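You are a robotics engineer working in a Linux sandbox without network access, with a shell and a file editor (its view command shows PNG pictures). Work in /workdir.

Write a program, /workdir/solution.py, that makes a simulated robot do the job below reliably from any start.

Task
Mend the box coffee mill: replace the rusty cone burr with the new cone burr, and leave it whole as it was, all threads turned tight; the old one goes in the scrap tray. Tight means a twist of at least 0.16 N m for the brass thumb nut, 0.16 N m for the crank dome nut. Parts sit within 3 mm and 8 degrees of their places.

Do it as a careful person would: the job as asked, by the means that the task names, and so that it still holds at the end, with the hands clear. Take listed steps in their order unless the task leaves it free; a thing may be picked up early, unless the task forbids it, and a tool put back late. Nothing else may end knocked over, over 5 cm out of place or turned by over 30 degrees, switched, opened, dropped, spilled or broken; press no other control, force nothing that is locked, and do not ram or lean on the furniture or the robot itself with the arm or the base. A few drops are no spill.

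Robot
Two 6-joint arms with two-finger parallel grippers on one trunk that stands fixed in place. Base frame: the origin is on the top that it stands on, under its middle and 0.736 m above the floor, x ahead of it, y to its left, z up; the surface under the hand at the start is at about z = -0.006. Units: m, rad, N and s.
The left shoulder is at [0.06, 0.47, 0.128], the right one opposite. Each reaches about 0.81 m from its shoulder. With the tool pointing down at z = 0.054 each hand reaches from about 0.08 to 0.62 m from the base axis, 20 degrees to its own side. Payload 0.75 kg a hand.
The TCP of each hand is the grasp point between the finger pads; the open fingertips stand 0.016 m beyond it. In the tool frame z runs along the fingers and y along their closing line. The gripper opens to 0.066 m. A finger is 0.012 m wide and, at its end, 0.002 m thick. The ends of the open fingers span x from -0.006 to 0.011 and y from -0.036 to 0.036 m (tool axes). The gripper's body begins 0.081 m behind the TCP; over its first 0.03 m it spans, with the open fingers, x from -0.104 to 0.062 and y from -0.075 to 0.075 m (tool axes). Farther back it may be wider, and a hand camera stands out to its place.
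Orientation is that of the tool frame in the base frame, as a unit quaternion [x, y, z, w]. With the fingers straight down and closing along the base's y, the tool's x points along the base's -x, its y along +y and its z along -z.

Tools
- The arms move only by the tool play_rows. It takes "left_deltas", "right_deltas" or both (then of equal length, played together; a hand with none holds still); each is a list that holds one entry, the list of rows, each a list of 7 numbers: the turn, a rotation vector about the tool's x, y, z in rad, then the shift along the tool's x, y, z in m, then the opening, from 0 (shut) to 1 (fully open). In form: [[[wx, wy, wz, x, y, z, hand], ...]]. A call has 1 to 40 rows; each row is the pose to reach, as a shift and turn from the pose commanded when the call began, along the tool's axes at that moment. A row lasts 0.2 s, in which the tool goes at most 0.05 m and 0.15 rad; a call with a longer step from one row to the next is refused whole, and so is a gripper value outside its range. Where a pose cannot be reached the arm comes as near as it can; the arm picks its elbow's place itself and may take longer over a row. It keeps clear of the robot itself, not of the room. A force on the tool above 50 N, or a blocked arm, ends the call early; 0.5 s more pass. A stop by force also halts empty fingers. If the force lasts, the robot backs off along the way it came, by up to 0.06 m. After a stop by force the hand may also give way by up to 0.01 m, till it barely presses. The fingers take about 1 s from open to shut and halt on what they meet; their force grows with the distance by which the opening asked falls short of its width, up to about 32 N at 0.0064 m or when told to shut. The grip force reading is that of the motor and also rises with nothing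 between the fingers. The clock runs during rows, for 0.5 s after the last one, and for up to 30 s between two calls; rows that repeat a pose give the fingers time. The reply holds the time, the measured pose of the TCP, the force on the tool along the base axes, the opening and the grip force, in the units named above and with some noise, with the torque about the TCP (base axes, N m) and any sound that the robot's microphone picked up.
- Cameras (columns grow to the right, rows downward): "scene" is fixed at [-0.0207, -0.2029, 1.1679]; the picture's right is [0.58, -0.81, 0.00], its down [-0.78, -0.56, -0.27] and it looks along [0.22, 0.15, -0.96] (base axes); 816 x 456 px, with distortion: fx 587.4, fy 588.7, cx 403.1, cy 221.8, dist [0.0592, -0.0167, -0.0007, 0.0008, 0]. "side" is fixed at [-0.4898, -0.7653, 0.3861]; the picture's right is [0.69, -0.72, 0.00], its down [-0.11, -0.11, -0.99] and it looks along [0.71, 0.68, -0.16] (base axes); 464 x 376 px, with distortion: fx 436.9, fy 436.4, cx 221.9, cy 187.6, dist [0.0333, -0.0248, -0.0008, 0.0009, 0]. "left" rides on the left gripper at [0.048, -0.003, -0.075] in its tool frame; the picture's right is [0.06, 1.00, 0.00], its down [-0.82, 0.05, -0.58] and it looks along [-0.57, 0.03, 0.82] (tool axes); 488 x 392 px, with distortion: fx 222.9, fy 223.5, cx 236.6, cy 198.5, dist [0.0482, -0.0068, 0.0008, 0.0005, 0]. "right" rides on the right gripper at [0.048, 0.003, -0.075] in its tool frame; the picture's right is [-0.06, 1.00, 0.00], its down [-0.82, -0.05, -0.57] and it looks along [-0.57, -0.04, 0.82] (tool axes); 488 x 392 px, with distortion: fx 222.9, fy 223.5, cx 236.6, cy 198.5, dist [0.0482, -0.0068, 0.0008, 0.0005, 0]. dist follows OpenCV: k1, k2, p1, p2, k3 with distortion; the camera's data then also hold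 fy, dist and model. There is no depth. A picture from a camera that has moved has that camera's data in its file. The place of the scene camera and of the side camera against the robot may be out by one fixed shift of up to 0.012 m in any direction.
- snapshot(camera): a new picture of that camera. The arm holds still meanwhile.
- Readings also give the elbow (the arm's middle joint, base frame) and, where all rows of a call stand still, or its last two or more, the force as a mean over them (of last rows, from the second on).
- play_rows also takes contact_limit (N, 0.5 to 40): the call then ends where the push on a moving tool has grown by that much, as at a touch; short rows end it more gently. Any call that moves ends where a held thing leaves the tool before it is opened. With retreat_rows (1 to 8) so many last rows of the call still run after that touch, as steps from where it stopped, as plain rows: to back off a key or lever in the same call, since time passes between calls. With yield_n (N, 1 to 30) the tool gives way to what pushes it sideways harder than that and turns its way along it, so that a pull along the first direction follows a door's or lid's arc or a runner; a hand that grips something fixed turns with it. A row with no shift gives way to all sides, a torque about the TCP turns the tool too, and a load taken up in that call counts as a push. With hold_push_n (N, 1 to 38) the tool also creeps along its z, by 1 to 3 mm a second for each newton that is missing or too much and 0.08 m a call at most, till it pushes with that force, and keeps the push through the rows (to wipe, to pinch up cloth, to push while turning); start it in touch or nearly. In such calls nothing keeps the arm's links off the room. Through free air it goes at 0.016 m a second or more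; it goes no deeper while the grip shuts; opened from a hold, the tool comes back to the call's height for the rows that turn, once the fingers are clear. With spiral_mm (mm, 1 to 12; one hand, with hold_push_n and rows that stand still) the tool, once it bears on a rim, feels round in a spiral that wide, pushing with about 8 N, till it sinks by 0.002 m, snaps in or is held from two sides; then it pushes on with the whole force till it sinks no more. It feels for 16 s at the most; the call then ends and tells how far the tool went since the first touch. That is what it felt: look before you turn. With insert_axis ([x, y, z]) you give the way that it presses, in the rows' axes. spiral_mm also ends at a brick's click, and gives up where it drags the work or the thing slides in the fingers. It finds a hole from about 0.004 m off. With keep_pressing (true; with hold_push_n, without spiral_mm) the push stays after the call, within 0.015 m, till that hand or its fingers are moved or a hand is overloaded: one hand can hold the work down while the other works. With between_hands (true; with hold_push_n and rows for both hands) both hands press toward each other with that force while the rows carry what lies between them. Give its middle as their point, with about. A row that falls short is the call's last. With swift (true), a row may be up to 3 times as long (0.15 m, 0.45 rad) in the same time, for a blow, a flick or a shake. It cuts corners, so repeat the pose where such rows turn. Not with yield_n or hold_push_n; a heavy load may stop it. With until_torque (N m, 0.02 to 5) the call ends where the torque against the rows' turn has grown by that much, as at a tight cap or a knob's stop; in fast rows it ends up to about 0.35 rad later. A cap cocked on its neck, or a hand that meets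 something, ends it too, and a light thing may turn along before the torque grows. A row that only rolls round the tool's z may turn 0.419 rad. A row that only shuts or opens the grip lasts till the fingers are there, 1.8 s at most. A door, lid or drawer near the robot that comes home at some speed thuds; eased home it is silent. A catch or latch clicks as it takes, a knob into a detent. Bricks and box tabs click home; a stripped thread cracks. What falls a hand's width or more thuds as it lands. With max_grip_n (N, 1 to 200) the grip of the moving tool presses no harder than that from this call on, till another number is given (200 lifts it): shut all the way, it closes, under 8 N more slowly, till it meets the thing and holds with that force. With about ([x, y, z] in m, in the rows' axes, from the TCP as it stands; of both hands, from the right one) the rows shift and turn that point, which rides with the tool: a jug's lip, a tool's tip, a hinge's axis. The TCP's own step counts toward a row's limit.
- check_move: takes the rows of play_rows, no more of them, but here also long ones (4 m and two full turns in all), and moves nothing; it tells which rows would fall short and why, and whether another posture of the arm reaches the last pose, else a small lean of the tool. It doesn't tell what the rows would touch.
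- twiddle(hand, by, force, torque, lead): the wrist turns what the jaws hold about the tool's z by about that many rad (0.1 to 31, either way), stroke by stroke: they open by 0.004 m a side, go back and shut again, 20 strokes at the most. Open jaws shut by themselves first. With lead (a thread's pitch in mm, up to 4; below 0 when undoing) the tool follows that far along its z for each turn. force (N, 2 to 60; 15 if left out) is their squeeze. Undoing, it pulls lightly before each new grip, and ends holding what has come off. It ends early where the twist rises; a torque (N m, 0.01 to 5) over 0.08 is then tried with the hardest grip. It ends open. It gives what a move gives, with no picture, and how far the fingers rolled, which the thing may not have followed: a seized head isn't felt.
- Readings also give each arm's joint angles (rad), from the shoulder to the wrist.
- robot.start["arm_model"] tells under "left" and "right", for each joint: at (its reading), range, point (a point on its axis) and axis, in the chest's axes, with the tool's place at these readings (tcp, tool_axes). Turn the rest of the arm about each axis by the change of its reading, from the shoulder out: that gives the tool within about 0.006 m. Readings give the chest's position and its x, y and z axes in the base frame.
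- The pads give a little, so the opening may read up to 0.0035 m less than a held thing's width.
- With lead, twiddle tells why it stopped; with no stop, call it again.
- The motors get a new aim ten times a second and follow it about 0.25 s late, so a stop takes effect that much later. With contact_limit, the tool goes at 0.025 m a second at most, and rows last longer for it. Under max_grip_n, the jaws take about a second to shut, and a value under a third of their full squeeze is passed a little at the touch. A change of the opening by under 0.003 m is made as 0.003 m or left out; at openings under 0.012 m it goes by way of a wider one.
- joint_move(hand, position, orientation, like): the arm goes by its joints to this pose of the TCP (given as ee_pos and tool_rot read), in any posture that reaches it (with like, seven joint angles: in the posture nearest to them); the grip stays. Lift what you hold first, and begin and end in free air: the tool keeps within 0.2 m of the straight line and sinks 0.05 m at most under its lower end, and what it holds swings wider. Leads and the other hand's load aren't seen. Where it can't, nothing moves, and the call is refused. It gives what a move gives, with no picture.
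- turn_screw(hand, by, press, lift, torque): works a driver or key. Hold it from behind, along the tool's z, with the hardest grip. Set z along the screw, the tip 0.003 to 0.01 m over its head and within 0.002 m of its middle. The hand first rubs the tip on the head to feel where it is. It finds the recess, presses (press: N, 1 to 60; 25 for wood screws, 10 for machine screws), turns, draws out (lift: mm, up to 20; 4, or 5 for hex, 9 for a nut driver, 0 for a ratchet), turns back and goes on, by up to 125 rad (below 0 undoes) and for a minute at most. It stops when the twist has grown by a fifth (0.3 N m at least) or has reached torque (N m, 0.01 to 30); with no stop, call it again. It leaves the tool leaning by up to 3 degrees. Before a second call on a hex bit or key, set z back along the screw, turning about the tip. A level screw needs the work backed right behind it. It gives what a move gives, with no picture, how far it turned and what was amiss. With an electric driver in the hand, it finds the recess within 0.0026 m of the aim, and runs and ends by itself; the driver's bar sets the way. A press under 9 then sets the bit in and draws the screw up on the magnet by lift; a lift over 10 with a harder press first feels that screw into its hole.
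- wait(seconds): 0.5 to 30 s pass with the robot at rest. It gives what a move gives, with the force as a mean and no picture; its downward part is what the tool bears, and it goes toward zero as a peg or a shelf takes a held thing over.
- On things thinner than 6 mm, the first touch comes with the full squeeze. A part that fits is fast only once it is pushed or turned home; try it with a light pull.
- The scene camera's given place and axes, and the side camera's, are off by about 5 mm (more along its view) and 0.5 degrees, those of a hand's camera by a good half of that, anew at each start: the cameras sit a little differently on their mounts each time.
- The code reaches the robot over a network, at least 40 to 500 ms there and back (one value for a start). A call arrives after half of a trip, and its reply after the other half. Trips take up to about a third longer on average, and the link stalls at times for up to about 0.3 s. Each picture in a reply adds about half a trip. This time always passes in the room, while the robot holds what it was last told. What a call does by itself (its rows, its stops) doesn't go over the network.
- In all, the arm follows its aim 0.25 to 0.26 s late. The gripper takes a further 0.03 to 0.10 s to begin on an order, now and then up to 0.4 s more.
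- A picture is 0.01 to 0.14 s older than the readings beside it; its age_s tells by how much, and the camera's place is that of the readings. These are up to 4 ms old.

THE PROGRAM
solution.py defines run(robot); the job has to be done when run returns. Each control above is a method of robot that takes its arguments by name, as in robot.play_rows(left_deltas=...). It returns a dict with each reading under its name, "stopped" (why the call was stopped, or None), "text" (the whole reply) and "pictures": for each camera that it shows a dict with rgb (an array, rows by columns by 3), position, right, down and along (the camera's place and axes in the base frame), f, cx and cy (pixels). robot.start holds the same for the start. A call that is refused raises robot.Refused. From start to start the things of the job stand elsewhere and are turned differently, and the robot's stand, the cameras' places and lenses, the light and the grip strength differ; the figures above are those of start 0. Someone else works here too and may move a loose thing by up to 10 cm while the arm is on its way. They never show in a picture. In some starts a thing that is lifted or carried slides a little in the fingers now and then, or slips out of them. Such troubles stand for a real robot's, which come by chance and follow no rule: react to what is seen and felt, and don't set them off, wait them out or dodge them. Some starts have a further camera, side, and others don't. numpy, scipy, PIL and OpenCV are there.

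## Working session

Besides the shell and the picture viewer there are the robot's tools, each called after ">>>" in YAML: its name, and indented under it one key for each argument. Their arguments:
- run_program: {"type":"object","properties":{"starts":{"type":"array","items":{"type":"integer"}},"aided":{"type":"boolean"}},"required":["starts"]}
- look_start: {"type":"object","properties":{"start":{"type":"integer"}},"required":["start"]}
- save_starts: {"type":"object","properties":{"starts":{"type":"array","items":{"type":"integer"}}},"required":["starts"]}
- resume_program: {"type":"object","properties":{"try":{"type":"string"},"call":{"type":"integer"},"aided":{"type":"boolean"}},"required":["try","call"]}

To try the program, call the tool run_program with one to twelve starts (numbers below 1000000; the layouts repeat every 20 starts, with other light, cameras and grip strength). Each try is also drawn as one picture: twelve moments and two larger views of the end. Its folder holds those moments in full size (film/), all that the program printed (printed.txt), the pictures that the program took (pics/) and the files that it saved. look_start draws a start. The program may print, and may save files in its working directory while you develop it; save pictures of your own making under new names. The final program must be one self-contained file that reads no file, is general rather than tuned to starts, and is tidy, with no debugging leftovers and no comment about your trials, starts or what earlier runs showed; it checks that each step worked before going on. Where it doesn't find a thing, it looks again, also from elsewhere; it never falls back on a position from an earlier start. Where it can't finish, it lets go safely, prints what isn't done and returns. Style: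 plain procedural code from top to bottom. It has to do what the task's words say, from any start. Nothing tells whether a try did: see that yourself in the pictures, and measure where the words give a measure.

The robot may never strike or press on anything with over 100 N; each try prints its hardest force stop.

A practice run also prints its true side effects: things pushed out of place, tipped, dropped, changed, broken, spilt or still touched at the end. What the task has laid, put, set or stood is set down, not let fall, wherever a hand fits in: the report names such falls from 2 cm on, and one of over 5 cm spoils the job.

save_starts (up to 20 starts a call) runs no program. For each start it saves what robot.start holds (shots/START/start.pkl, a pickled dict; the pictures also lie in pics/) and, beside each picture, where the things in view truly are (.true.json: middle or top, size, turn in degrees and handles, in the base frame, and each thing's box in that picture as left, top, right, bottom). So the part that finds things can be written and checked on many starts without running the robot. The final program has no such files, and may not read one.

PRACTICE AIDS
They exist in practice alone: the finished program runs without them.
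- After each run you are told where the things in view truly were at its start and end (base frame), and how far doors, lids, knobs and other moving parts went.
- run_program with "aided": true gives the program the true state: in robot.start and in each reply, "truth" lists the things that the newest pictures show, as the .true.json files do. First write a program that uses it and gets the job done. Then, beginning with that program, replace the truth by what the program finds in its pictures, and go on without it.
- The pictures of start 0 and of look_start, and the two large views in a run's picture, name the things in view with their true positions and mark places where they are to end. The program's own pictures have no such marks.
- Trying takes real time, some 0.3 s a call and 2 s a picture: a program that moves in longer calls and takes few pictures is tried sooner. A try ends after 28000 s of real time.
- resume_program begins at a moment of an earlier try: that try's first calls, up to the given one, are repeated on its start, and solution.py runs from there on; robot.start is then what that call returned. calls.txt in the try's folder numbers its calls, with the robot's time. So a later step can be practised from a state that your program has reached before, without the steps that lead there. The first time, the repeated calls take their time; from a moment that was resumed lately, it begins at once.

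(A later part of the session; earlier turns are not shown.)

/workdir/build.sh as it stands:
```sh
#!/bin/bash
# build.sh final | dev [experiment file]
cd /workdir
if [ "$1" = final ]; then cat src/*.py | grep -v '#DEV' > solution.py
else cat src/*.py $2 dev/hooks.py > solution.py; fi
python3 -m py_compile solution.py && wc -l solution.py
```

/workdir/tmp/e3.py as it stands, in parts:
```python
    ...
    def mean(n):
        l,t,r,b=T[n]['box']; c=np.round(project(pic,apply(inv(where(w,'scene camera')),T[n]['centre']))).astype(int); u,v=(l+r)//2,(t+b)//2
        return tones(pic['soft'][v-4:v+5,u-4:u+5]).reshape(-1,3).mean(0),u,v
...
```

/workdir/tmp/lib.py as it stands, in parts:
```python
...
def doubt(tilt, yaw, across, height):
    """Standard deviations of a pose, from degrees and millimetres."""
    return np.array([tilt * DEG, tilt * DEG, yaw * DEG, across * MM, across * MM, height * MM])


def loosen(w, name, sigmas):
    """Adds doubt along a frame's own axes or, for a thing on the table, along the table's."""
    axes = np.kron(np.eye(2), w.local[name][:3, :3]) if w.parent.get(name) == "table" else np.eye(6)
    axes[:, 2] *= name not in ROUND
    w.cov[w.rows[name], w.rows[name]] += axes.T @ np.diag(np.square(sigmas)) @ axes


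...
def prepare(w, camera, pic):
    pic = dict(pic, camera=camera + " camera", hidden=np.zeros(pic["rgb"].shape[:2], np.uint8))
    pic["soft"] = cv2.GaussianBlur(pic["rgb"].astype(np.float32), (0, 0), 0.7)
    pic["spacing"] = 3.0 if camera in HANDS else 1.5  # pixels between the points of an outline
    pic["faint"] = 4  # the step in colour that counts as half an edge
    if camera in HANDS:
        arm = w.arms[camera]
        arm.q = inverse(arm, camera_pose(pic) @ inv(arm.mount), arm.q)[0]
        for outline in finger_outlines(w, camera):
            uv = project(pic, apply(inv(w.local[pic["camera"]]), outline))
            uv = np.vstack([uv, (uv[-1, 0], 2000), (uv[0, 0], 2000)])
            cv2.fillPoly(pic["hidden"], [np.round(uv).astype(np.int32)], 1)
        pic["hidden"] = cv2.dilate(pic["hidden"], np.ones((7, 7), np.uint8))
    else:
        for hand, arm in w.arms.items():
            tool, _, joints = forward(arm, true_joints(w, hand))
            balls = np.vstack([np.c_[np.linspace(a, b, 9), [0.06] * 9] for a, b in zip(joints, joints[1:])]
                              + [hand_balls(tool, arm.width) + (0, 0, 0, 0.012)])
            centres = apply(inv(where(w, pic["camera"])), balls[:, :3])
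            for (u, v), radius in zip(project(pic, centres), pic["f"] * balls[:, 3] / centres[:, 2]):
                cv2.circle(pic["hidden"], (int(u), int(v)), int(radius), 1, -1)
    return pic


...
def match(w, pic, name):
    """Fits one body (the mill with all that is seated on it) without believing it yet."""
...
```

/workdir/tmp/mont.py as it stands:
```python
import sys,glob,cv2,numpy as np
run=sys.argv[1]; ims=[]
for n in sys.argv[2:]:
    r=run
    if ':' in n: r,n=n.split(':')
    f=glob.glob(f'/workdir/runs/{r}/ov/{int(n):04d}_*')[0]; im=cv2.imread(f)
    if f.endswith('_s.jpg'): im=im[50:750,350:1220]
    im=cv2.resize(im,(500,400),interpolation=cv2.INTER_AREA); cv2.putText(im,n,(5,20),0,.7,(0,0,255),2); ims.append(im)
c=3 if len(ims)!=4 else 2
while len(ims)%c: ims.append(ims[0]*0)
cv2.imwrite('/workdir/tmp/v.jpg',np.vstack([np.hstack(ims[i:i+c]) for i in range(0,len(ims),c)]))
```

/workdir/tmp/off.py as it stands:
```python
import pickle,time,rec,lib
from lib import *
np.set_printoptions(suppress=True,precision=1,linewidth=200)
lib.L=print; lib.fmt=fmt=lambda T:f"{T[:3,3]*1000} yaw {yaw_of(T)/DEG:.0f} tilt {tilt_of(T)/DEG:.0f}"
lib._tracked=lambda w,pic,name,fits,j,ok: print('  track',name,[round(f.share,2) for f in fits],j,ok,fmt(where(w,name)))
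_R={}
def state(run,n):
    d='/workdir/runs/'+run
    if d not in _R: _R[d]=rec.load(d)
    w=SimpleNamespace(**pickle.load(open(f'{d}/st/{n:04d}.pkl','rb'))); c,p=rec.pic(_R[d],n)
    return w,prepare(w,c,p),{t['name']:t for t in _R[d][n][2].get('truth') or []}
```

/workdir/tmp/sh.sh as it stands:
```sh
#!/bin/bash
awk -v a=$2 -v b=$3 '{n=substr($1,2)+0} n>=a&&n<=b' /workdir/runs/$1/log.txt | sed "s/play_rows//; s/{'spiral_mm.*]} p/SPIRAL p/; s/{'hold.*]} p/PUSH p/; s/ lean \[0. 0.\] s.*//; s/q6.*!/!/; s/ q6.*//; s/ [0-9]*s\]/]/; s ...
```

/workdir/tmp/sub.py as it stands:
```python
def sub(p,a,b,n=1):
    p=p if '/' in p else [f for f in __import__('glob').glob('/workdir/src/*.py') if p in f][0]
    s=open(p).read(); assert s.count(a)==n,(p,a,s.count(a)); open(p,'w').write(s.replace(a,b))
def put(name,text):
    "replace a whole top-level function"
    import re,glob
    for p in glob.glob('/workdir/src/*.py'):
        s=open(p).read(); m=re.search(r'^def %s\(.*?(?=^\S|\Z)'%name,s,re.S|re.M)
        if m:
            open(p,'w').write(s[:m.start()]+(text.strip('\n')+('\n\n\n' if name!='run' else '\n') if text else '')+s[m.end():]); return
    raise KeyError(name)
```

>>> run_program:
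  starts: [144,145,146,140]
  aided: true

```text
start 144: the program ran to its end; ended at 678 s after 249 calls; force stops 0; side effects: none; picture: runs/059_start144/film.png
truly, at the start (base frame, m): new cone burr middle [0.472, 0.077, 0.009], turned 8.0 degrees; ring burr middle [0.272, 0.018, 0.103], turned -81.0 degrees; bean hopper middle [0.272, 0.018, 0.122], turned -36.0 degrees; mill crank middle [0.226, 0.011, 0.184], turned -171.0 degrees; brass thumb nut middle [0.21, 0.064, 0.127], turned 110.0 degrees; brass thumb nut middle [0.335, -0.028, 0.127], turned -135.0 degrees; crank dome nut middle [0.272, 0.018, 0.186], turned -81.0 degrees; rusty cone burr middle [0.272, 0.018, 0.108], turned -81.0 degrees; scrap top [0.24, 0.332, -0.004], turned -42.0 degrees; box coffee mill middle [0.272, 0.018, 0.09], turned -81.0 degrees; box mill drawer middle [0.257, 0.016, 0.022], slid to 0.0 (shut 0.0, open 0.077); scrap tray middle [0.24, 0.332, 0.006], turned -42.0 degrees; burr card middle [0.305, -0.26, -0.005], turned -81.0 degrees; water flask middle [0.014, 0.12, 0.031], turned -90.0 degrees
truly, at the end (base frame, m): new cone burr middle [0.472, 0.077, 0.009], turned 8.0 degrees; ring burr middle [0.276, 0.015, 0.103], turned -80.0 degrees; bean hopper middle [0.276, 0.015, 0.122], turned -35.0 degrees; mill crank middle [0.228, 0.008, 0.179], turned -171.0 degrees; brass thumb nut middle [0.213, 0.061, 0.127], turned 110.0 degrees; brass thumb nut middle [0.339, -0.03, 0.127], turned -135.0 degrees; crank dome nut middle [0.393, 0.422, 0.002], turned 105.0 degrees; rusty cone burr middle [0.276, 0.015, 0.108], turned -81.0 degrees; scrap top [0.24, 0.332, -0.004], turned -42.0 degrees; scrap tray middle [0.24, 0.332, 0.006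], turned -42.0 degrees; burr card middle [0.305, -0.26, -0.005], turned -81.0 degrees
truly, parts that move: box mill drawer slides from 0 (shut) to 77 (open) mm: 0 at the start, 0 to 0 on the way, 0 at the end

start 145: the program ran to its end; ended at 751 s after 265 calls; force stops 0; side effects: none; picture: runs/059_start145/film.png
truly, at the start (base frame, m): new cone burr middle [0.251, -0.35, 0.014], turned -111.0 degrees; ring burr middle [0.183, 0.024, 0.101], turned -80.0 degrees; bean hopper middle [0.183, 0.024, 0.119], turned -35.0 degrees; mill crank middle [0.14, 0.016, 0.176], turned -170.0 degrees; brass thumb nut middle [0.124, 0.065, 0.123], turned 139.0 degrees; brass thumb nut middle [0.242, -0.017, 0.123], turned 2.0 degrees; crank dome nut middle [0.183, 0.024, 0.178], turned -80.0 degrees; rusty cone burr middle [0.183, 0.024, 0.106], turned -80.0 degrees; scrap top [0.025, 0.22, 0.004], turned -70.0 degrees; box coffee mill middle [0.183, 0.024, 0.089], turned -80.0 degrees; coffee mill leaflet middle [0.467, -0.196, 0.142], turned -82.0 degrees; box mill drawer middle [0.169, 0.021, 0.027], slid to 0.0 (shut 0.0, open 0.071); burr card middle [0.224, -0.253, 0.001], turned -80.0 degrees; scrap tray middle [0.025, 0.22, 0.014], turned -70.0 degrees
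truly, at the end (base frame, m): new cone burr middle [0.251, -0.35, 0.014], turned -111.0 degrees; ring burr middle [0.183, 0.023, 0.101], turned -79.0 degrees; bean hopper middle [0.185, 0.024, 0.119], turned -34.0 degrees; mill crank middle [0.141, 0.015, 0.171], turned -169.0 degrees; brass thumb nut middle [0.125, 0.064, 0.123], turned 140.0 degrees; brass thumb nut middle [0.244, -0.016, 0.123], turned 3.0 degrees; crank dome nut middle [0.347, 0.3, 0.008], turned 65.0 degrees; scrap top [0.025, 0.22, 0.004], turned -70.0 degrees; burr card middle [0.224, -0.253, 0.001], turned -80.0 degrees; coffee mill leaflet middle [0.467, -0.196, 0.142], turned -82.0 degrees; scrap tray middle [0.025, 0.22, 0.014], turned -70.0 degrees
truly, parts that move: box mill drawer slides from 0 (shut) to 71 (open) mm: 0 at the start, 0 to 0 on the way, 0 at the end

start 146: the program ran to its end; ended at 907 s after 318 calls; force stops 0; side effects: none; picture: runs/059_start146/film.png
truly, at the start (base frame, m): new cone burr middle [0.364, 0.114, 0.014], turned -139.0 degrees; ring burr middle [0.176, 0.0, 0.102], turned -81.0 degrees; bean hopper middle [0.176, 0.0, 0.12], turned -36.0 degrees; mill crank middle [0.133, -0.006, 0.178], turned -171.0 degrees; brass thumb nut middle [0.118, 0.043, 0.125], turned -48.0 degrees; brass thumb nut middle [0.234, -0.042, 0.123], turned -81.0 degrees; crank dome nut middle [0.176, 0.0, 0.18], turned -81.0 degrees; rusty cone burr middle [0.176, 0.0, 0.107], turned -81.0 degrees; scrap top [0.233, 0.167, 0.003], turned -90.0 degrees; scrap tray middle [0.233, 0.167, 0.013], turned -90.0 degrees; box coffee mill middle [0.176, 0.0, 0.09], turned -81.0 degrees; coffee mill leaflet middle [0.464, -0.236, 0.134],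 turned -94.0 degrees; box mill drawer middle [0.162, -0.002, 0.027], slid to 0.0 (shut 0.0, open 0.072); burr card middle [0.209, -0.278, 0.001], turned -81.0 degrees
truly, at the end (base frame, m): new cone burr middle [0.364, 0.114, 0.014], turned -139.0 degrees; ring burr middle [0.177, 0.001, 0.102], turned -81.0 degrees; bean hopper middle [0.177, 0.001, 0.12], turned -36.0 degrees; mill crank middle [0.132, -0.006, 0.173], turned -171.0 degrees; brass thumb nut middle [0.118, 0.043, 0.125], turned -48.0 degrees; brass thumb nut middle [0.236, -0.041, 0.123], turned -81.0 degrees; crank dome nut middle [0.372, 0.263, 0.008], turned -150.0 degrees; rusty cone burr middle [0.177, 0.001, 0.107], turned -81.0 degrees; scrap top [0.233, 0.167, 0.003], turned -90.0 degrees; burr card middle [0.209, -0.278, 0.001], turned -81.0 degrees; coffee mill leaflet middle [0.464, -0.236, 0.134], turned -94.0 degrees; scrap tray middle [0.233, 0.167, 0.013], turned -90.0 degrees
truly, parts that move: box mill drawer slides from 0 (shut) to 72 (open) mm: 0 at the start, 0 to 0 on the way, 0 at the end

start 140: the program ran to its end; ended at 774 s after 290 calls; force stops 0; side effects: none; picture: runs/059_start140/film.png
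truly, at the start (base frame, m): new cone burr middle [0.144, -0.113, 0.011], turned 177.0 degrees; ring burr middle [0.165, 0.066, 0.107], turned -86.0 degrees; bean hopper middle [0.165, 0.066, 0.127], turned -41.0 degrees; mill crank middle [0.117, 0.063, 0.19], turned -176.0 degrees; brass thumb nut middle [0.105, 0.118, 0.132], turned 177.0 degrees; brass thumb nut middle [0.225, 0.014, 0.132], turned 116.0 degrees; crank dome nut middle [0.165, 0.066, 0.192], turned -86.0 degrees; rusty cone burr middle [0.165, 0.066, 0.112], turned -86.0 degrees; scrap top [0.229, 0.372, -0.002], turned -74.0 degrees; scrap tray middle [0.229, 0.372, 0.008], turned -74.0 degrees; coffee mill leaflet middle [0.426, -0.227, 0.127], turned -87.0 degrees; burr card middle [0.174, -0.214, -0.004], turned -86.0 degrees; succulent middle [0.709, -0.628, 0.387], turned 94.0 degrees
truly, at the end (base frame, m): new cone burr middle [0.144, -0.113, 0.011], turned 177.0 degrees; ring burr middle [0.165, 0.066, 0.107], turned -86.0 degrees; bean hopper middle [0.165, 0.066, 0.127], turned -41.0 degrees; mill crank middle [0.116, 0.063, 0.185], turned -176.0 degrees; brass thumb nut middle [0.105, 0.118, 0.132], turned 177.0 degrees; brass thumb nut middle [0.225, 0.014, 0.132], turned 116.0 degrees; crank dome nut middle [0.404, 0.358, 0.004], turned -42.0 degrees; rusty cone burr middle [0.165, 0.066, 0.112], turned -86.0 degrees; scrap top [0.229, 0.372, -0.002], turned -74.0 degrees; scrap tray middle [0.229, 0.372, 0.008], turned -74.0 degrees; coffee mill leaflet middle [0.426, -0.227, 0.127], turned -87.0 degrees; burr card middle [0.174, -0.214, -0.004], turned -86.0 degrees
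truly, parts that move: box mill drawer slides from 0 (shut) to 79 (open) mm: 0 at the start, 0 to 0 on the way, 0 at the end
```

```bash
cd /workdir; for d in runs/059*; do echo == $d; grep -E "END|lies|TROUBLE|plan|Error" $d/log.txt | sed 's/  */ /g; s/ lean \[ *-*0. *-*0.\]//; s/ (array.*//' | cut -c1-170; done
```

```text
== runs/059_start140
[35 119s] plan dome nut table left cost 8.5 other 15.1 heading -56 lean 0
[112 303s] plan dome nut table left cost 11.9 other 133.6 heading -105 lean 38
[146 376s] lies [370.9 222.5 17.7] yaw 0.0 FLIP 1.53 view 60 30 [([0.375, 0.227, 0.004], [-0.006, 0.014], 93.0, 180)]
[149 390s] lies [372.7 224.7 17.7] yaw 0.0 FLIP 16.78 view -100 30 [([0.375, 0.227, 0.004], [-0.006, 0.014], 93.0, 180)]
[151 397s] plan dome nut table left cost 120.9 other 478.2 heading -105 lean 140
[175 448s] lies [369.9 423.5 11. ] yaw 15.0 lean [ 14.8 -55.3] 1.52 view -80 30 [([0.375, 0.417, 0.007], [-0.01, 0.023], -164.0, 90)]
[178 461s] lies [375.5 431.2 11.2] yaw 16.1 lean [ 15.9 -55. ] 1.48 view 40 30 [([0.375, 0.417, 0.007], [-0.01, 0.023], -164.0, 90)]
[181 474s] lies [369.2 424. 11. ] yaw 15.0 lean [ 14.8 -55.3] 2.28 view -60 30 [([0.375, 0.417, 0.007], [-0.01, 0.023], -164.0, 90)]
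[183 480s] plan dome nut table left cost 29.0 other inf heading 104 lean 50
[209 539s] lies [371.8 242.8 -2.1] yaw 0.0 1.03 view 60 30 [([0.372, 0.247, 0.004], [-0.006, 0.014], 68.0, 0)]
[212 553s] lies [370.4 244. -2. ] yaw 0.0 1.50 view -100 30 [([0.372, 0.247, 0.004], [-0.006, 0.014], 68.0, 0)]
[215 566s] lies [370.4 244.2 -2.1] yaw 0.0 1.81 view 20 30 [([0.372, 0.247, 0.004], [-0.006, 0.014], 68.0, 0)]
[215 566s] END [371.3 245.3 -3.6] yaw 0.0 [([0.372, 0.247, 0.004], [-0.006, 0.014], 68.0, 0)]
[217 573s] plan dome nut table left cost 19.8 other inf heading -105 lean 38
[242 629s] lies [373.7 239.9 10.6] yaw 167.8 lean [12.1 56. ] 1.11 view -60 30 [([0.377, 0.251, 0.007], [-0.01, 0.023], 166.0, 90)]
[245 642s] lies [372. 237.4 10.7] yaw 180.0 lean [ 0. 57.3] 1.61 view 60 30 [([0.377, 0.251, 0.007], [-0.01, 0.023], 166.0, 90)]
[252 672s] lies [374.5 239.8 10.7] yaw 166.6 lean [13.3 55.7] 1.18 view -100 30 [([0.377, 0.251, 0.007], [-0.01, 0.023], 166.0, 90)]
[255 684s] lies [371.9 238.3 10.7] yaw 165.0 lean [14.8 55.3] 2.64 view 20 30 [([0.377, 0.251, 0.007], [-0.01, 0.023], 166.0, 90)]
[257 691s] plan dome nut table left cost 32.0 other inf heading 77 lean 50
[281 737s] lies [406.7 347.4 16.3] yaw 179.5 lean [ 0.9 31.2] FLIP 1.04 view -60 30 [([0.404, 0.358, 0.004], [-0.006, 0.014], -42.0, 0)]
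[284 751s] lies [402.7 354.7 -2. ] yaw 0.0 1.20 view 80 30 [([0.404, 0.358, 0.004], [-0.006, 0.014], -42.0, 0)]
[287 766s] lies [402.6 353.3 -2.2] yaw 0.0 1.87 view -80 30 [([0.404, 0.358, 0.004], [-0.006, 0.014], -42.0, 0)]
[287 766s] END [401.4 356. -0.4] yaw 0.0 [([0.404, 0.358, 0.004], [-0.006, 0.014], -42.0, 0)]
== runs/059_start144
[35 114s] plan dome nut table left cost 8.5 other 11.3 heading -67 lean 0
[117 286s] plan dome nut table left cost 12.2 other inf heading -75 lean 38
[151 355s] lies [420.6 417.9 10.9] yaw 0.0 FLIP 2.43 view 100 30 [([0.413, 0.421, 0.002], [-0.007, 0.012], -22.0, 180)]
[154 369s] lies [416. 426.8 10.9] yaw 0.0 FLIP 24.34 view -60 30 [([0.413, 0.421, 0.002], [-0.007, 0.012], -22.0, 180)]
[156 376s] plan dome nut table left cost 129.5 other inf heading -45 lean 140
[180 435s] lies [433.5 243.6 3.2] yaw -44.3 lean [-40. -41.] 1.07 view 40 30 [([0.423, 0.238, 0.005], [-0.011, 0.021], 137.0, 90)]
[183 449s] lies [433.8 249. 4. ] yaw -45.0 lean [-40.5 -40.5] 1.63 view -120 30 [([0.423, 0.238, 0.005], [-0.011, 0.021], 137.0, 90)]
[185 457s] plan dome nut table left cost 28.3 other inf heading 45 lean 50
[211 513s] lies [448.9 367.8 3.5] yaw -105.1 lean [-55.3 14.9] 1.00 view -100 30 [([0.393, 0.422, 0.002], [-0.007, 0.012], 105.0, 0)]
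[214 528s] lies [449.3 370. 3.5] yaw -89.8 lean [-57.3 -0.2] 1.01 view 80 30 [([0.393, 0.422, 0.002], [-0.007, 0.012], 105.0, 0)]
[217 542s] lies [449.1 367.8 3.5] yaw -105.1 lean [-55.3 14.9] 1.04 view -60 30 [([0.393, 0.422, 0.002], [-0.007, 0.012], 105.0, 0)]
[220 554s] lies [448.9 367.8 3.5] yaw -105.0 lean [-55.3 14.8] 1.08 view 20 30 [([0.393, 0.422, 0.002], [-0.007, 0.012], 105.0, 0)]
[222 564s] lies [449.3 369.8 3.5] yaw -89.7 lean [-57.3 -0.3] 1.09 view -40 30 [([0.393, 0.422, 0.002], [-0.007, 0.012], 105.0, 0)]
[228 585s] lies [399.5 426.3 -9.4] yaw 0.0 1.16 view -120 30 [([0.393, 0.422, 0.002], [-0.007, 0.012], 105.0, 0)]
[231 602s] lies [399.1 424.2 -9.9] yaw 0.0 1.66 view 100 30 [([0.393, 0.422, 0.002], [-0.007, 0.012], 105.0, 0)]
[231 602s] END [401. 421.9 -8.7] yaw 0.0 [([0.393, 0.422, 0.002], [-0.007, 0.012], 105.0, 0)]
[233 611s] plan dome nut table left cost inf other inf heading -60 lean 38
[233 611s] TROUBLE neither hand can take the dome nut to the table
[241 644s] lies [406.2 428.6 -8.4] yaw 0.0 1.12 view 40 30 [([0.393, 0.422, 0.002], [-0.007, 0.012], 105.0, 0)]
[243 651s] lies [400.5 422.5 -9.1] yaw 0.0 1.28 view 80 30 [([0.393, 0.422, 0.002], [-0.007, 0.012], 105.0, 0)]
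[246 667s] lies [400.5 425.8 -8.9] yaw 0.0 2.17 view -120 30 [([0.393, 0.422, 0.002], [-0.007, 0.012], 105.0, 0)]
[246 667s] END [398.7 424. -10.4] yaw 0.0 [([0.393, 0.422, 0.002], [-0.007, 0.012], 105.0, 0)]
== runs/059_start145
[35 134s] plan dome nut table left cost 7.9 other 16.7 heading -49 lean 0
[106 314s] plan dome nut table left cost 9.2 other inf heading 90 lean 38
[138 387s] lies [334.5 243.5 16.9] yaw 0.0 FLIP 1.80 view 20 30 [([0.335, 0.242, 0.008], [-0.001, 0.017], 2.0, 180)]
[141 400s] lies [335.9 250.1 16.9] yaw 0.0 FLIP 12.71 view -100 30 [([0.335, 0.242, 0.008], [-0.001, 0.017], 2.0, 180)]
[143 408s] plan dome nut table left cost 115.5 other 535.7 heading -90 lean 140
[166 460s] lies [360.9 360. 9.9] yaw -118.7 lean [-50.3 27.5] 1.04 view -80 30 [([0.351, 0.361, 0.011], [-0.001, 0.022], 1.0, 90)]
[169 476s] lies [354.3 355. 10. ] yaw 180.0 lean [ 0. 57.3] 1.12 view 100 30 [([0.351, 0.361, 0.011], [-0.001, 0.022], 1.0, 90)]
[171 484s] lies [353.2 354. 10. ] yaw 180.0 lean [ 0. 57.3] 2.44 view 40 30 [([0.351, 0.361, 0.011], [-0.001, 0.022], 1.0, 90)]
[173 491s] plan dome nut table left cost 22.5 other inf heading 92 lean 50
[198 557s] lies [317.1 204.2 -2.4] yaw 0.0 1.12 view -0 30 [([0.305, 0.199, 0.008], [-0.001, 0.017], -180.0, 0)]
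[201 572s] lies [309.8 203.6 -2.3] yaw 0.0 1.45 view -160 30 [([0.305, 0.199, 0.008], [-0.001, 0.017], -180.0, 0)]
[204 588s] lies [310. 203.8 -2.8] yaw 0.0 2.00 view 20 30 [([0.305, 0.199, 0.008], [-0.001, 0.017], -180.0, 0)]
[204 588s] END [308.2 202.9 -2.3] yaw 0.0 [([0.305, 0.199, 0.008], [-0.001, 0.017], -180.0, 0)]
[206 595s] plan dome nut table left cost 15.8 other 189.8 heading 60 lean 38
[229 651s] lies [310.9 213.1 9.4] yaw -30.0 lean [-28.6 -49.6] 1.57 view -100 30 [([0.304, 0.198, 0.011], [-0.006, 0.027], 150.0, 90)]
[231 657s] lies [311.9 211.7 9.4] yaw -30.0 lean [-28.6 -49.6] 2.78 view -120 30 [([0.304, 0.198, 0.011], [-0.006, 0.027], 150.0, 90)]
[233 665s] plan dome nut table left cost 84.0 other 114.6 heading 60 lean 50
[259 724s] lies [349.1 304.8 -2.6] yaw 0.0 1.22 view -100 30 [([0.347, 0.3, 0.008], [-0.001, 0.017], 65.0, 0)]
[262 740s] lies [350.7 304.5 -2.6] yaw 0.0 1.76 view 80 30 [([0.347, 0.3, 0.008], [-0.001, 0.017], 65.0, 0)]
[262 740s] END [350.4 306.8 -4.2] yaw 0.0 [([0.347, 0.3, 0.008], [-0.001, 0.017], 65.0, 0)]
== runs/059_start146
[35 121s] plan dome nut table left cost 8.8 other 12.9 heading -51 lean 0
[112 320s] plan dome nut table left cost 11.2 other inf heading 90 lean 38
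[146 392s] lies [352.7 305.8 17.8] yaw 0.0 FLIP 1.84 view -80 30 [([0.357, 0.302, 0.008], [-0.001, 0.017], -1.0, 180)]
[149 404s] lies [354.7 305.5 17.8] yaw 0.0 FLIP 6.85 view 20 30 [([0.357, 0.302, 0.008], [-0.001, 0.017], -1.0, 180)]
[151 411s] plan dome nut table left cost 121.0 other inf heading -75 lean 140
[176 474s] lies [328. 389.3 11.5] yaw -15.0 lean [-14.8 -55.3] 1.54 view -100 30 [([0.331, 0.377, 0.01], [-0.001, 0.022], 165.0, 90)]
[179 491s] lies [327.3 389.3 11. ] yaw -12.9 lean [-12.8 -55.9] 2.19 view 100 30 [([0.331, 0.377, 0.01], [-0.001, 0.022], 165.0, 90)]
[181 500s] plan dome nut table left cost 95.7 other inf heading 78 lean 40
[210 575s] lies [ 98.1 180.4 -0.6] yaw 0.0 1.24 view -0 30 [([0.101, 0.181, 0.008], [-0.001, 0.017], -121.0, 0)]
[212 581s] lies [ 98.1 180.5 -0.5] yaw 0.0 1.39 view -20 30 [([0.101, 0.181, 0.008], [-0.001, 0.017], -121.0, 0)]
[215 596s] lies [ 97.2 180.7 -0.3] yaw 0.0 1.95 view -160 30 [([0.101, 0.181, 0.008], [-0.001, 0.017], -121.0, 0)]
[215 596s] END [ 96.8 180. 0. ] yaw 0.0 [([0.101, 0.181, 0.008], [-0.001, 0.017], -121.0, 0)]
[218 608s] plan dome nut table left cost 19.5 other 174.3 heading 165 lean 38
[244 681s] lies [ 93.8 175.1 11.5] yaw 74.5 lean [ 55.2 -15.3] 1.13 view 160 30 [([0.105, 0.174, 0.01], [-0.001, 0.022], -105.0, 90)]
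[247 698s] lies [ 92.5 175.2 11.6] yaw 75.0 lean [ 55.3 -14.8] 1.54 view -0 30 [([0.105, 0.174, 0.01], [-0.001, 0.022], -105.0, 90)]
[249 704s] lies [ 92.3 174.8 11.6] yaw 75.0 lean [ 55.3 -14.8] 2.74 view -20 30 [([0.105, 0.174, 0.01], [-0.001, 0.022], -105.0, 90)]
[251 711s] plan dome nut table left cost 114.5 other 221.5 heading 166 lean 90
[279 789s] lies [342.4 373.7 11.4] yaw 0.0 lean [ 0. -57.3] 1.14 view 100 30 [([0.348, 0.361, 0.01], [-0.001, 0.022], 180.0, 90)]
[282 806s] lies [342.3 373.3 11.6] yaw 0.0 lean [ 0. -57.3] 1.98 view -80 30 [([0.348, 0.361, 0.01], [-0.001, 0.022], 180.0, 90)]
[284 813s] plan dome nut table left cost 29.9 other inf heading -92 lean 50
[309 868s] lies [369.5 265.6 0. ] yaw 0.0 1.25 view 40 30 [([0.372, 0.263, 0.008], [-0.001, 0.017], -150.0, 0)]
[312 882s] lies [368.9 264. -0. ] yaw 0.0 1.48 view -80 30 [([0.372, 0.263, 0.008], [-0.001, 0.017], -150.0, 0)]
[315 896s] lies [368.5 266.1 0. ] yaw 0.0 2.01 view 80 30 [([0.372, 0.263, 0.008], [-0.001, 0.017], -150.0, 0)]
[315 896s] END [367.8 265.2 0.7] yaw 0.0 [([0.372, 0.263, 0.008], [-0.001, 0.017], -150.0, 0)]
```

```bash
cd /workdir && tmp/sh.sh 057_start147 544 572; python3 tmp/mont.py 057_start147 $(grep -E "see . hopper" runs/057_start147/log.txt | awk '{n=substr($1,2)+0} n>=550&&n<=575{print n}' | uniq | head -6)
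```

```text
[544] >> put_aside hopper
[544] plan hopper mill left cost 10.7 other 25.6 heading -38 lean 16 (array([ 1.2, -0. , 2.2, 0.1, 0.7, 0.5]), np.float64(0.0))
[545] . l 20 [ 15.3 -4.9 36.1 72.8 -299.2 186.3] p [156.7 140.9 141.2] F [-0.5, -0.7, 3.5] Tz -0.07 w 0.0202
[546] see l hopper OK 0.35 chi 0.6 [142.5 110.6 -4.6] yaw -125.8 lean [-0. 0.] 
[547] . l 2 [-0. -0.2 -0.5 5.6 10.8 43.5] p [158.9 138.4 95.7] F [1.0, -0.8, 2.8] Tz -0.05 w 0.0202
[548] see l hopper OK 0.34 chi 0.4 [142.7 110.7 -4.7] yaw -125.8 lean [-0. 0.] 
[549] . l 1 [-0.1 0. 0.1 5. 4.8 18.2] p [158.6 140.2 76.2] F [0.4, -0.3, 4.0] Tz -0.02 w 0.0202
[550] . l 3 [-0. 0. 0.1 2.4 3.3 15. ] p [157.9 138.6 60.7] F [0.9, -1.2, 2.9] Tz -0.04 w 0.0202
[551] . l 1 [-0.2 -0.4 0.3 -2.4 -0.1 -4. ] p [157.7 140.4 60.3] F [-0.3, 1.7, 0.9] Tz 0.04 w 0.0202
[552] see l hopper OK 0.34 chi 0.6 [142.8 110.6 -4.7] yaw -125.7 lean [-0. 0.] 
[552] >> take_hold left hopper
[553] . l 2 [0. 0. 0. 0. 0. 0.] p [158.1 140. 60.4] F [0.0, 1.0, 0.1] Tz 0.01 w 0.0036
[554] see l hopper OK 0.19 chi 2.5 [141.7 111.5 -5. ] yaw -129.9 lean [-0.6 -0.6] 
[555] . l 26 [ -11.1 -15.1 -67.2 -153.9 -92.2 -162.9] p [220.2 27.1 261.3] F [-2.1, 9.7, -6.0] Tz 0.04 w 0.0036
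[556] see l mill OK 0.53 chi 0.9 [247.4 -1.5 -5. ] yaw -14.7
[556] see l hopper NO 0.16 chi 1.0 rel 0.1d [ 0. -0. 114.6] tilt 0.1 
[556] TROUBLE the hopper is not where it was expected ['attempt', 'fit_part', 'bring_over', 'look']
[556] >> recover hopper
[556] >> clear_hands
[556] >> set_down left hopper table
[557] . l 40 [ -10.7 -29.7 -158.4 -57.3 191.4 -52.2] p [162.3 218.5 274.4] F [3.2, -6.9, 2.4] Tz 0.0 w 0.0032
[558] . l 19 [ 5.9 -4.3 42.7 -6.1 -0. 132.3] p [155.8 244.6 149. ] F [0.4, 0.0, 1.8] Tz 0.03 w 0.0032
[559] see l hopper NO 0.09 chi 1.4 [176.5 278.1 84.6] yaw 60.1 lean [-0.2 0.4] 
[560] . l 3 [ 0.5 -0.2 0.3 11.5 15.7 61.7] p [157.2 240.9 86.4] F [0.3, -1.5, 2.3] Tz 0.0 w 0.0029
[561] . l 1 [-0.4 0.4 -0. 1.1 0.1 -3.5] p [157.3 240.8 85.9] F [-0.4, 3.9, -2.4] Tz 0.01 w 0.0029
[562] . l 25 [0. 0. 0. 0. 0. 0.] PUSH p [157.7 238.8 66.4] F [-0.1, 0.2, 2.9] Tz 0.05 w 0.0029
[562] >> let_go left hopper table
[563] . l 2 [0. 0. 0. 0. 0. 0.] p [157.9 238.3 66. ] F [0.1, -0.8, 3.0] Tz 0.05 w 0.0198
[564] . l 4 [ -1. 0.9 0.2 -5.6 -7.2 -45.8] p [157.9 238.5 106. ] F [-0.8, -0.6, -4.9] Tz 0.01 w 0.0198
[565] see l hopper NO 0.18 chi 3.5 [178.9 272. 2.3] yaw 59.9 lean [ 0. -0.] 
[565] TROUBLE the hopper is not where it was expected ['attempt', 'recover', 'clear_hands', 'set_down', 'let_go', 'look']
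[565] >> recover hopper
[565] >> clear_hands
[566] . l 40 [ -13.1 -14.6 -162.5 -31.1 -214.1 -155.4] p [243.8 393.5 304.1] F [0.8, -0.9, -2.6] Tz -0.02 w 0.0198
[567] . l 11 [ 0.2 -2.8 -43.3 32.6 26.6 -15.8] p [240. 436.1 320.8] F [2.0, -1.5, -1.7] Tz 0.01 w 0.0198
[568] >> find_again mill
[569] . l 28 [ 1.3 0.4 120.2 -68.3 -346.8 66.4] p [295.6 88.6 260.3] F [-5.1, 9.4, -5.5] Tz 0.02 w 0.0659
[570] see l mill OK 0.40 chi 0.2 [245.7 -1.2 -5. ] yaw -14.6
[570] >> find_again hopper
[570] >> find hopper
[570] >> confirm hopper
[571] . l 39 [ 0.4 0.8 -160.4 72.5 -207.7 71.9] p [159.6 257.4 190.5] F [0.7, -0.3, 3.3] Tz 0.02 w 0.0659
[572] see l hopper OK 0.37 chi 0.3 [176.7 269.1 -5. ] yaw 47.0 lean [0. 0.] 
[572] >> fit_part hopper
```

View /workdir/tmp/v.jpg

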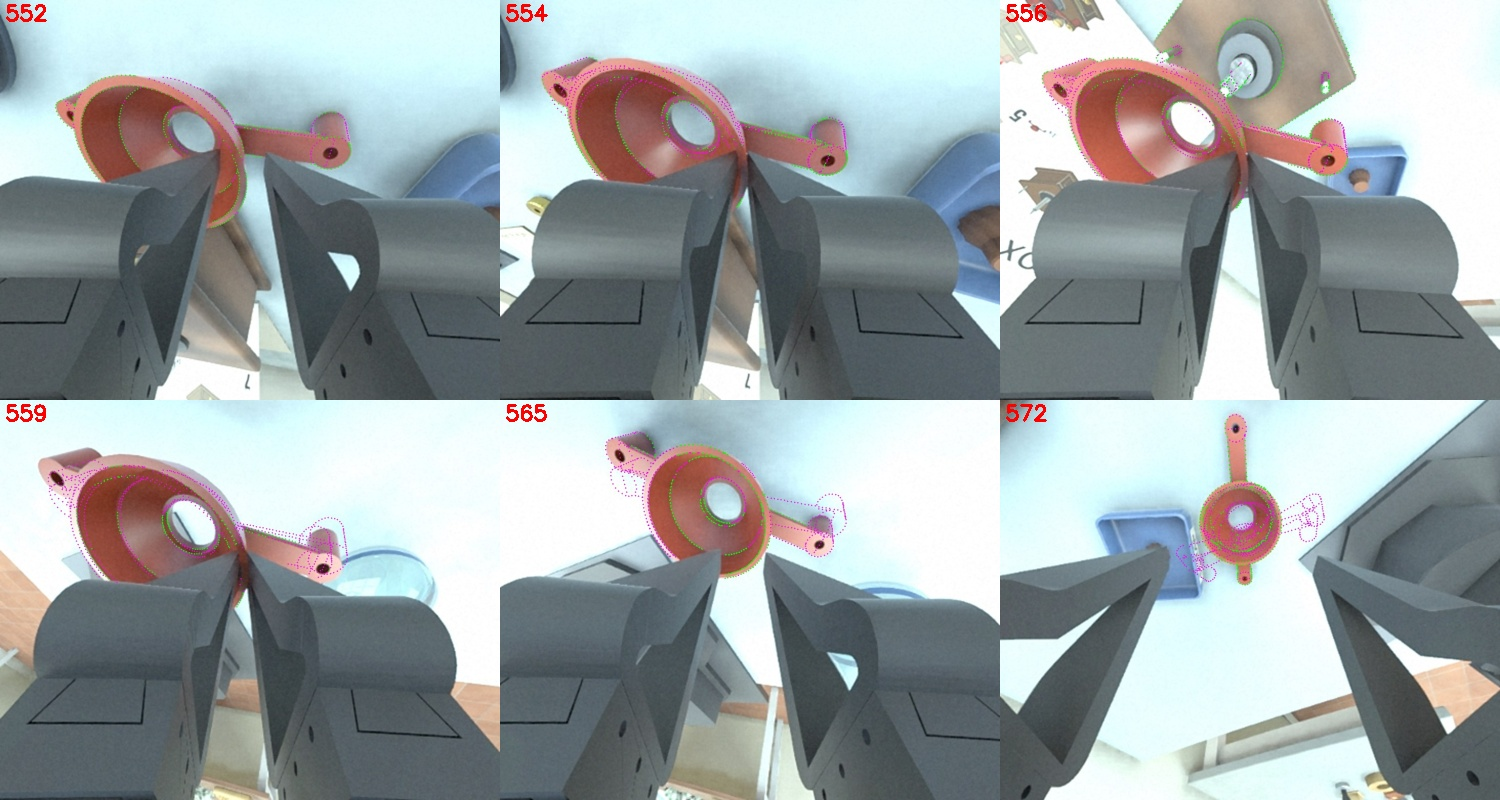

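```bash
cd /workdir/tmp && cat ../src/*.py > lib.py && cat > expo.py <<'E'
from off import *
import re,sys,off
for run in sys.argv[1:]:
    rows={}
    for l in open(f'../runs/{run}/log.txt'):
        m=re.match(r'\[(\d+) .*\] see [lr] (.*?) (OK|NO) ',l)
        if m and int(m[1])>40: rows.setdefault(m[2],[]).append(int(m[1]))
    out=[];med=[]
    for name,ns in rows.items():
        r=[]
        for n in ns[::max(1,len(ns)//6)]:
            w,pic,_=state(run,n)
            if name not in w.parent: continue
            loosen(w,name,doubt(0.3,0.7,1,0.7)); md=np.median(pic['soft'][:150].sum(2)); med.append(md)
            r.append([match(w,p,name).share for p in (pic,dict(pic,soft=pic['soft']*np.float32(380/md)))])
        r=np.array(r); out.append(f"{name[:4]} {r[:,0].mean()*100:.0f}>{r[:,1].mean()*100:.0f}")
    print(run[-3:],np.percentile(med,[5,50,95]).round(),' '.join(out),flush=True); off._R.clear()
E
export OMP_NUM_THREADS=1; (python3 expo.py 057_start14{7,0,1,2,3,4} > a.txt &  python3 expo.py 057_start1{45,46,48,49,50,21} > b.txt; wait); cat a.txt b.txt
```

```text
147 [207. 411. 719.] mill 56>60 dome 67>68 cran 47>52 near 58>56 far  57>56 hopp 38>45 ring 57>57 rust 43>49 tray 45>44 new  49>51
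140 [245. 401. 484.] mill 52>52 dome 60>61 cran 53>51 near 59>56 far  61>60 hopp 54>53 ring 44>42 rust 51>50 tray 49>46 new  53>53
141 [185. 456. 563.] mill 57>56 dome 70>68 cran 50>49 near 60>54 far  59>52 hopp 54>43 ring 53>47 rust 47>47 tray 50>47 new  50>48
142 [219. 352. 454.] mill 60>62 dome 62>62 cran 51>51 near 66>64 far  54>53 hopp 48>47 ring 49>50 rust 41>44 tray 40>40 new  47>49
143 [218. 307. 459.] new  46>45 mill 68>69 dome 73>74 cran 59>61 near 68>69 far  59>62 hopp 57>58 ring 53>51 rust 56>58 tray 44>44
144 [182. 389. 486.] mill 63>64 dome 65>65 cran 48>46 near 57>45 far  55>55 hopp 57>57 ring 49>51 rust 53>54 tray 47>40 new  50>50
145 [250. 339. 452.] mill 60>60 dome 69>70 cran 54>55 near 62>60 far  66>63 hopp 51>50 ring 48>51 rust 51>52 tray 50>49 new  49>50
146 [261. 343. 500.] mill 61>61 dome 73>72 cran 60>60 near 68>64 far  61>61 hopp 46>44 ring 51>52 rust 54>55 tray 44>45 new  59>58
148 [253. 388. 695.] mill 65>65 dome 67>65 cran 57>54 near 58>59 far  63>55 hopp 58>51 ring 45>47 rust 45>46 tray 44>42 new  50>47
149 [227. 359. 511.] mill 63>65 dome 68>67 cran 58>57 near 62>60 far  58>61 hopp 55>53 ring 50>51 rust 48>50 tray 53>55 new  55>55
150 [227. 321. 415.] mill 54>55 dome 62>63 cran 52>54 near 60>63 far  53>56 hopp 52>48 ring 49>51 rust 47>49 tray 38>35 new  49>48
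121 [254. 410. 529.] mill 63>63 dome 59>57 cran 53>51 near 58>53 far  61>59 hopp 56>57 ring 49>51 rust 49>51 tray 43>43 new  46>45
```

```bash
cd /workdir/tmp && sed -e "s/md=np.median(pic\['soft'\]\[:150\].sum(2)); med.append(md)/md=np.percentile(pic['soft'].sum(2),75); med.append(md)\n            if md<580: continue/; s/380\/md/500\/md/; s/len(ns)\/\/6/len(ns)\/\/20/; s/        r=np.array(r); out.append(f\"{name\[:4\]} /        r=np.array(r); len(r) and out.append(f\"{name[:4]}x{len(r)} /" expo.py > expo2.py; export OMP_NUM_THREADS=1; (python3 expo2.py 057_start14{7,1} > a.txt &  python3 expo2.py 057_start1{48,21} > b.txt; wait); cat a.txt b.txt
```

```text
147 [346. 446. 728.] millx5 45>51 cranx14 46>53 hoppx29 31>43 ringx16 58>56 rustx2 45>54 trayx1 45>46
141 [271. 510. 595.] millx1 69>67 domex5 71>67 nearx2 63>60 far x6 70>66 ringx1 46>45
148 [342. 598. 737.] millx8 57>56 domex32 67>64 cranx19 56>53 far x36 63>59 hoppx7 55>53 ringx2 46>44 new x6 52>47
121 [363. 459. 537.] domex1 83>81 far x2 68>66
```

```bash
cd /workdir/tmp && cat > ed.py <<'E'
from sub import *
sub('40_','''    pic["soft"] = cv2.GaussianBlur(pic["rgb"].astype(np.float32), (0, 0), 0.7)
''','''    overexposure = max(np.percentile(pic["rgb"].sum(2), 75) / 520, 1)
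    pic["soft"] = cv2.GaussianBlur((pic["rgb"] / overexposure).astype(np.float32), (0, 0), 0.7)
''')
E
python3 ed.py; cd ..; rm -rf tmp/src_060; cp -r src tmp/src_060; ./build.sh dev; awk 'length>120 && !/#DEV/' src/*.py; df -h /workdir | tail -1
```

```text
2090 solution.py
/dev/vda        252G   25G   57G  31% /
```

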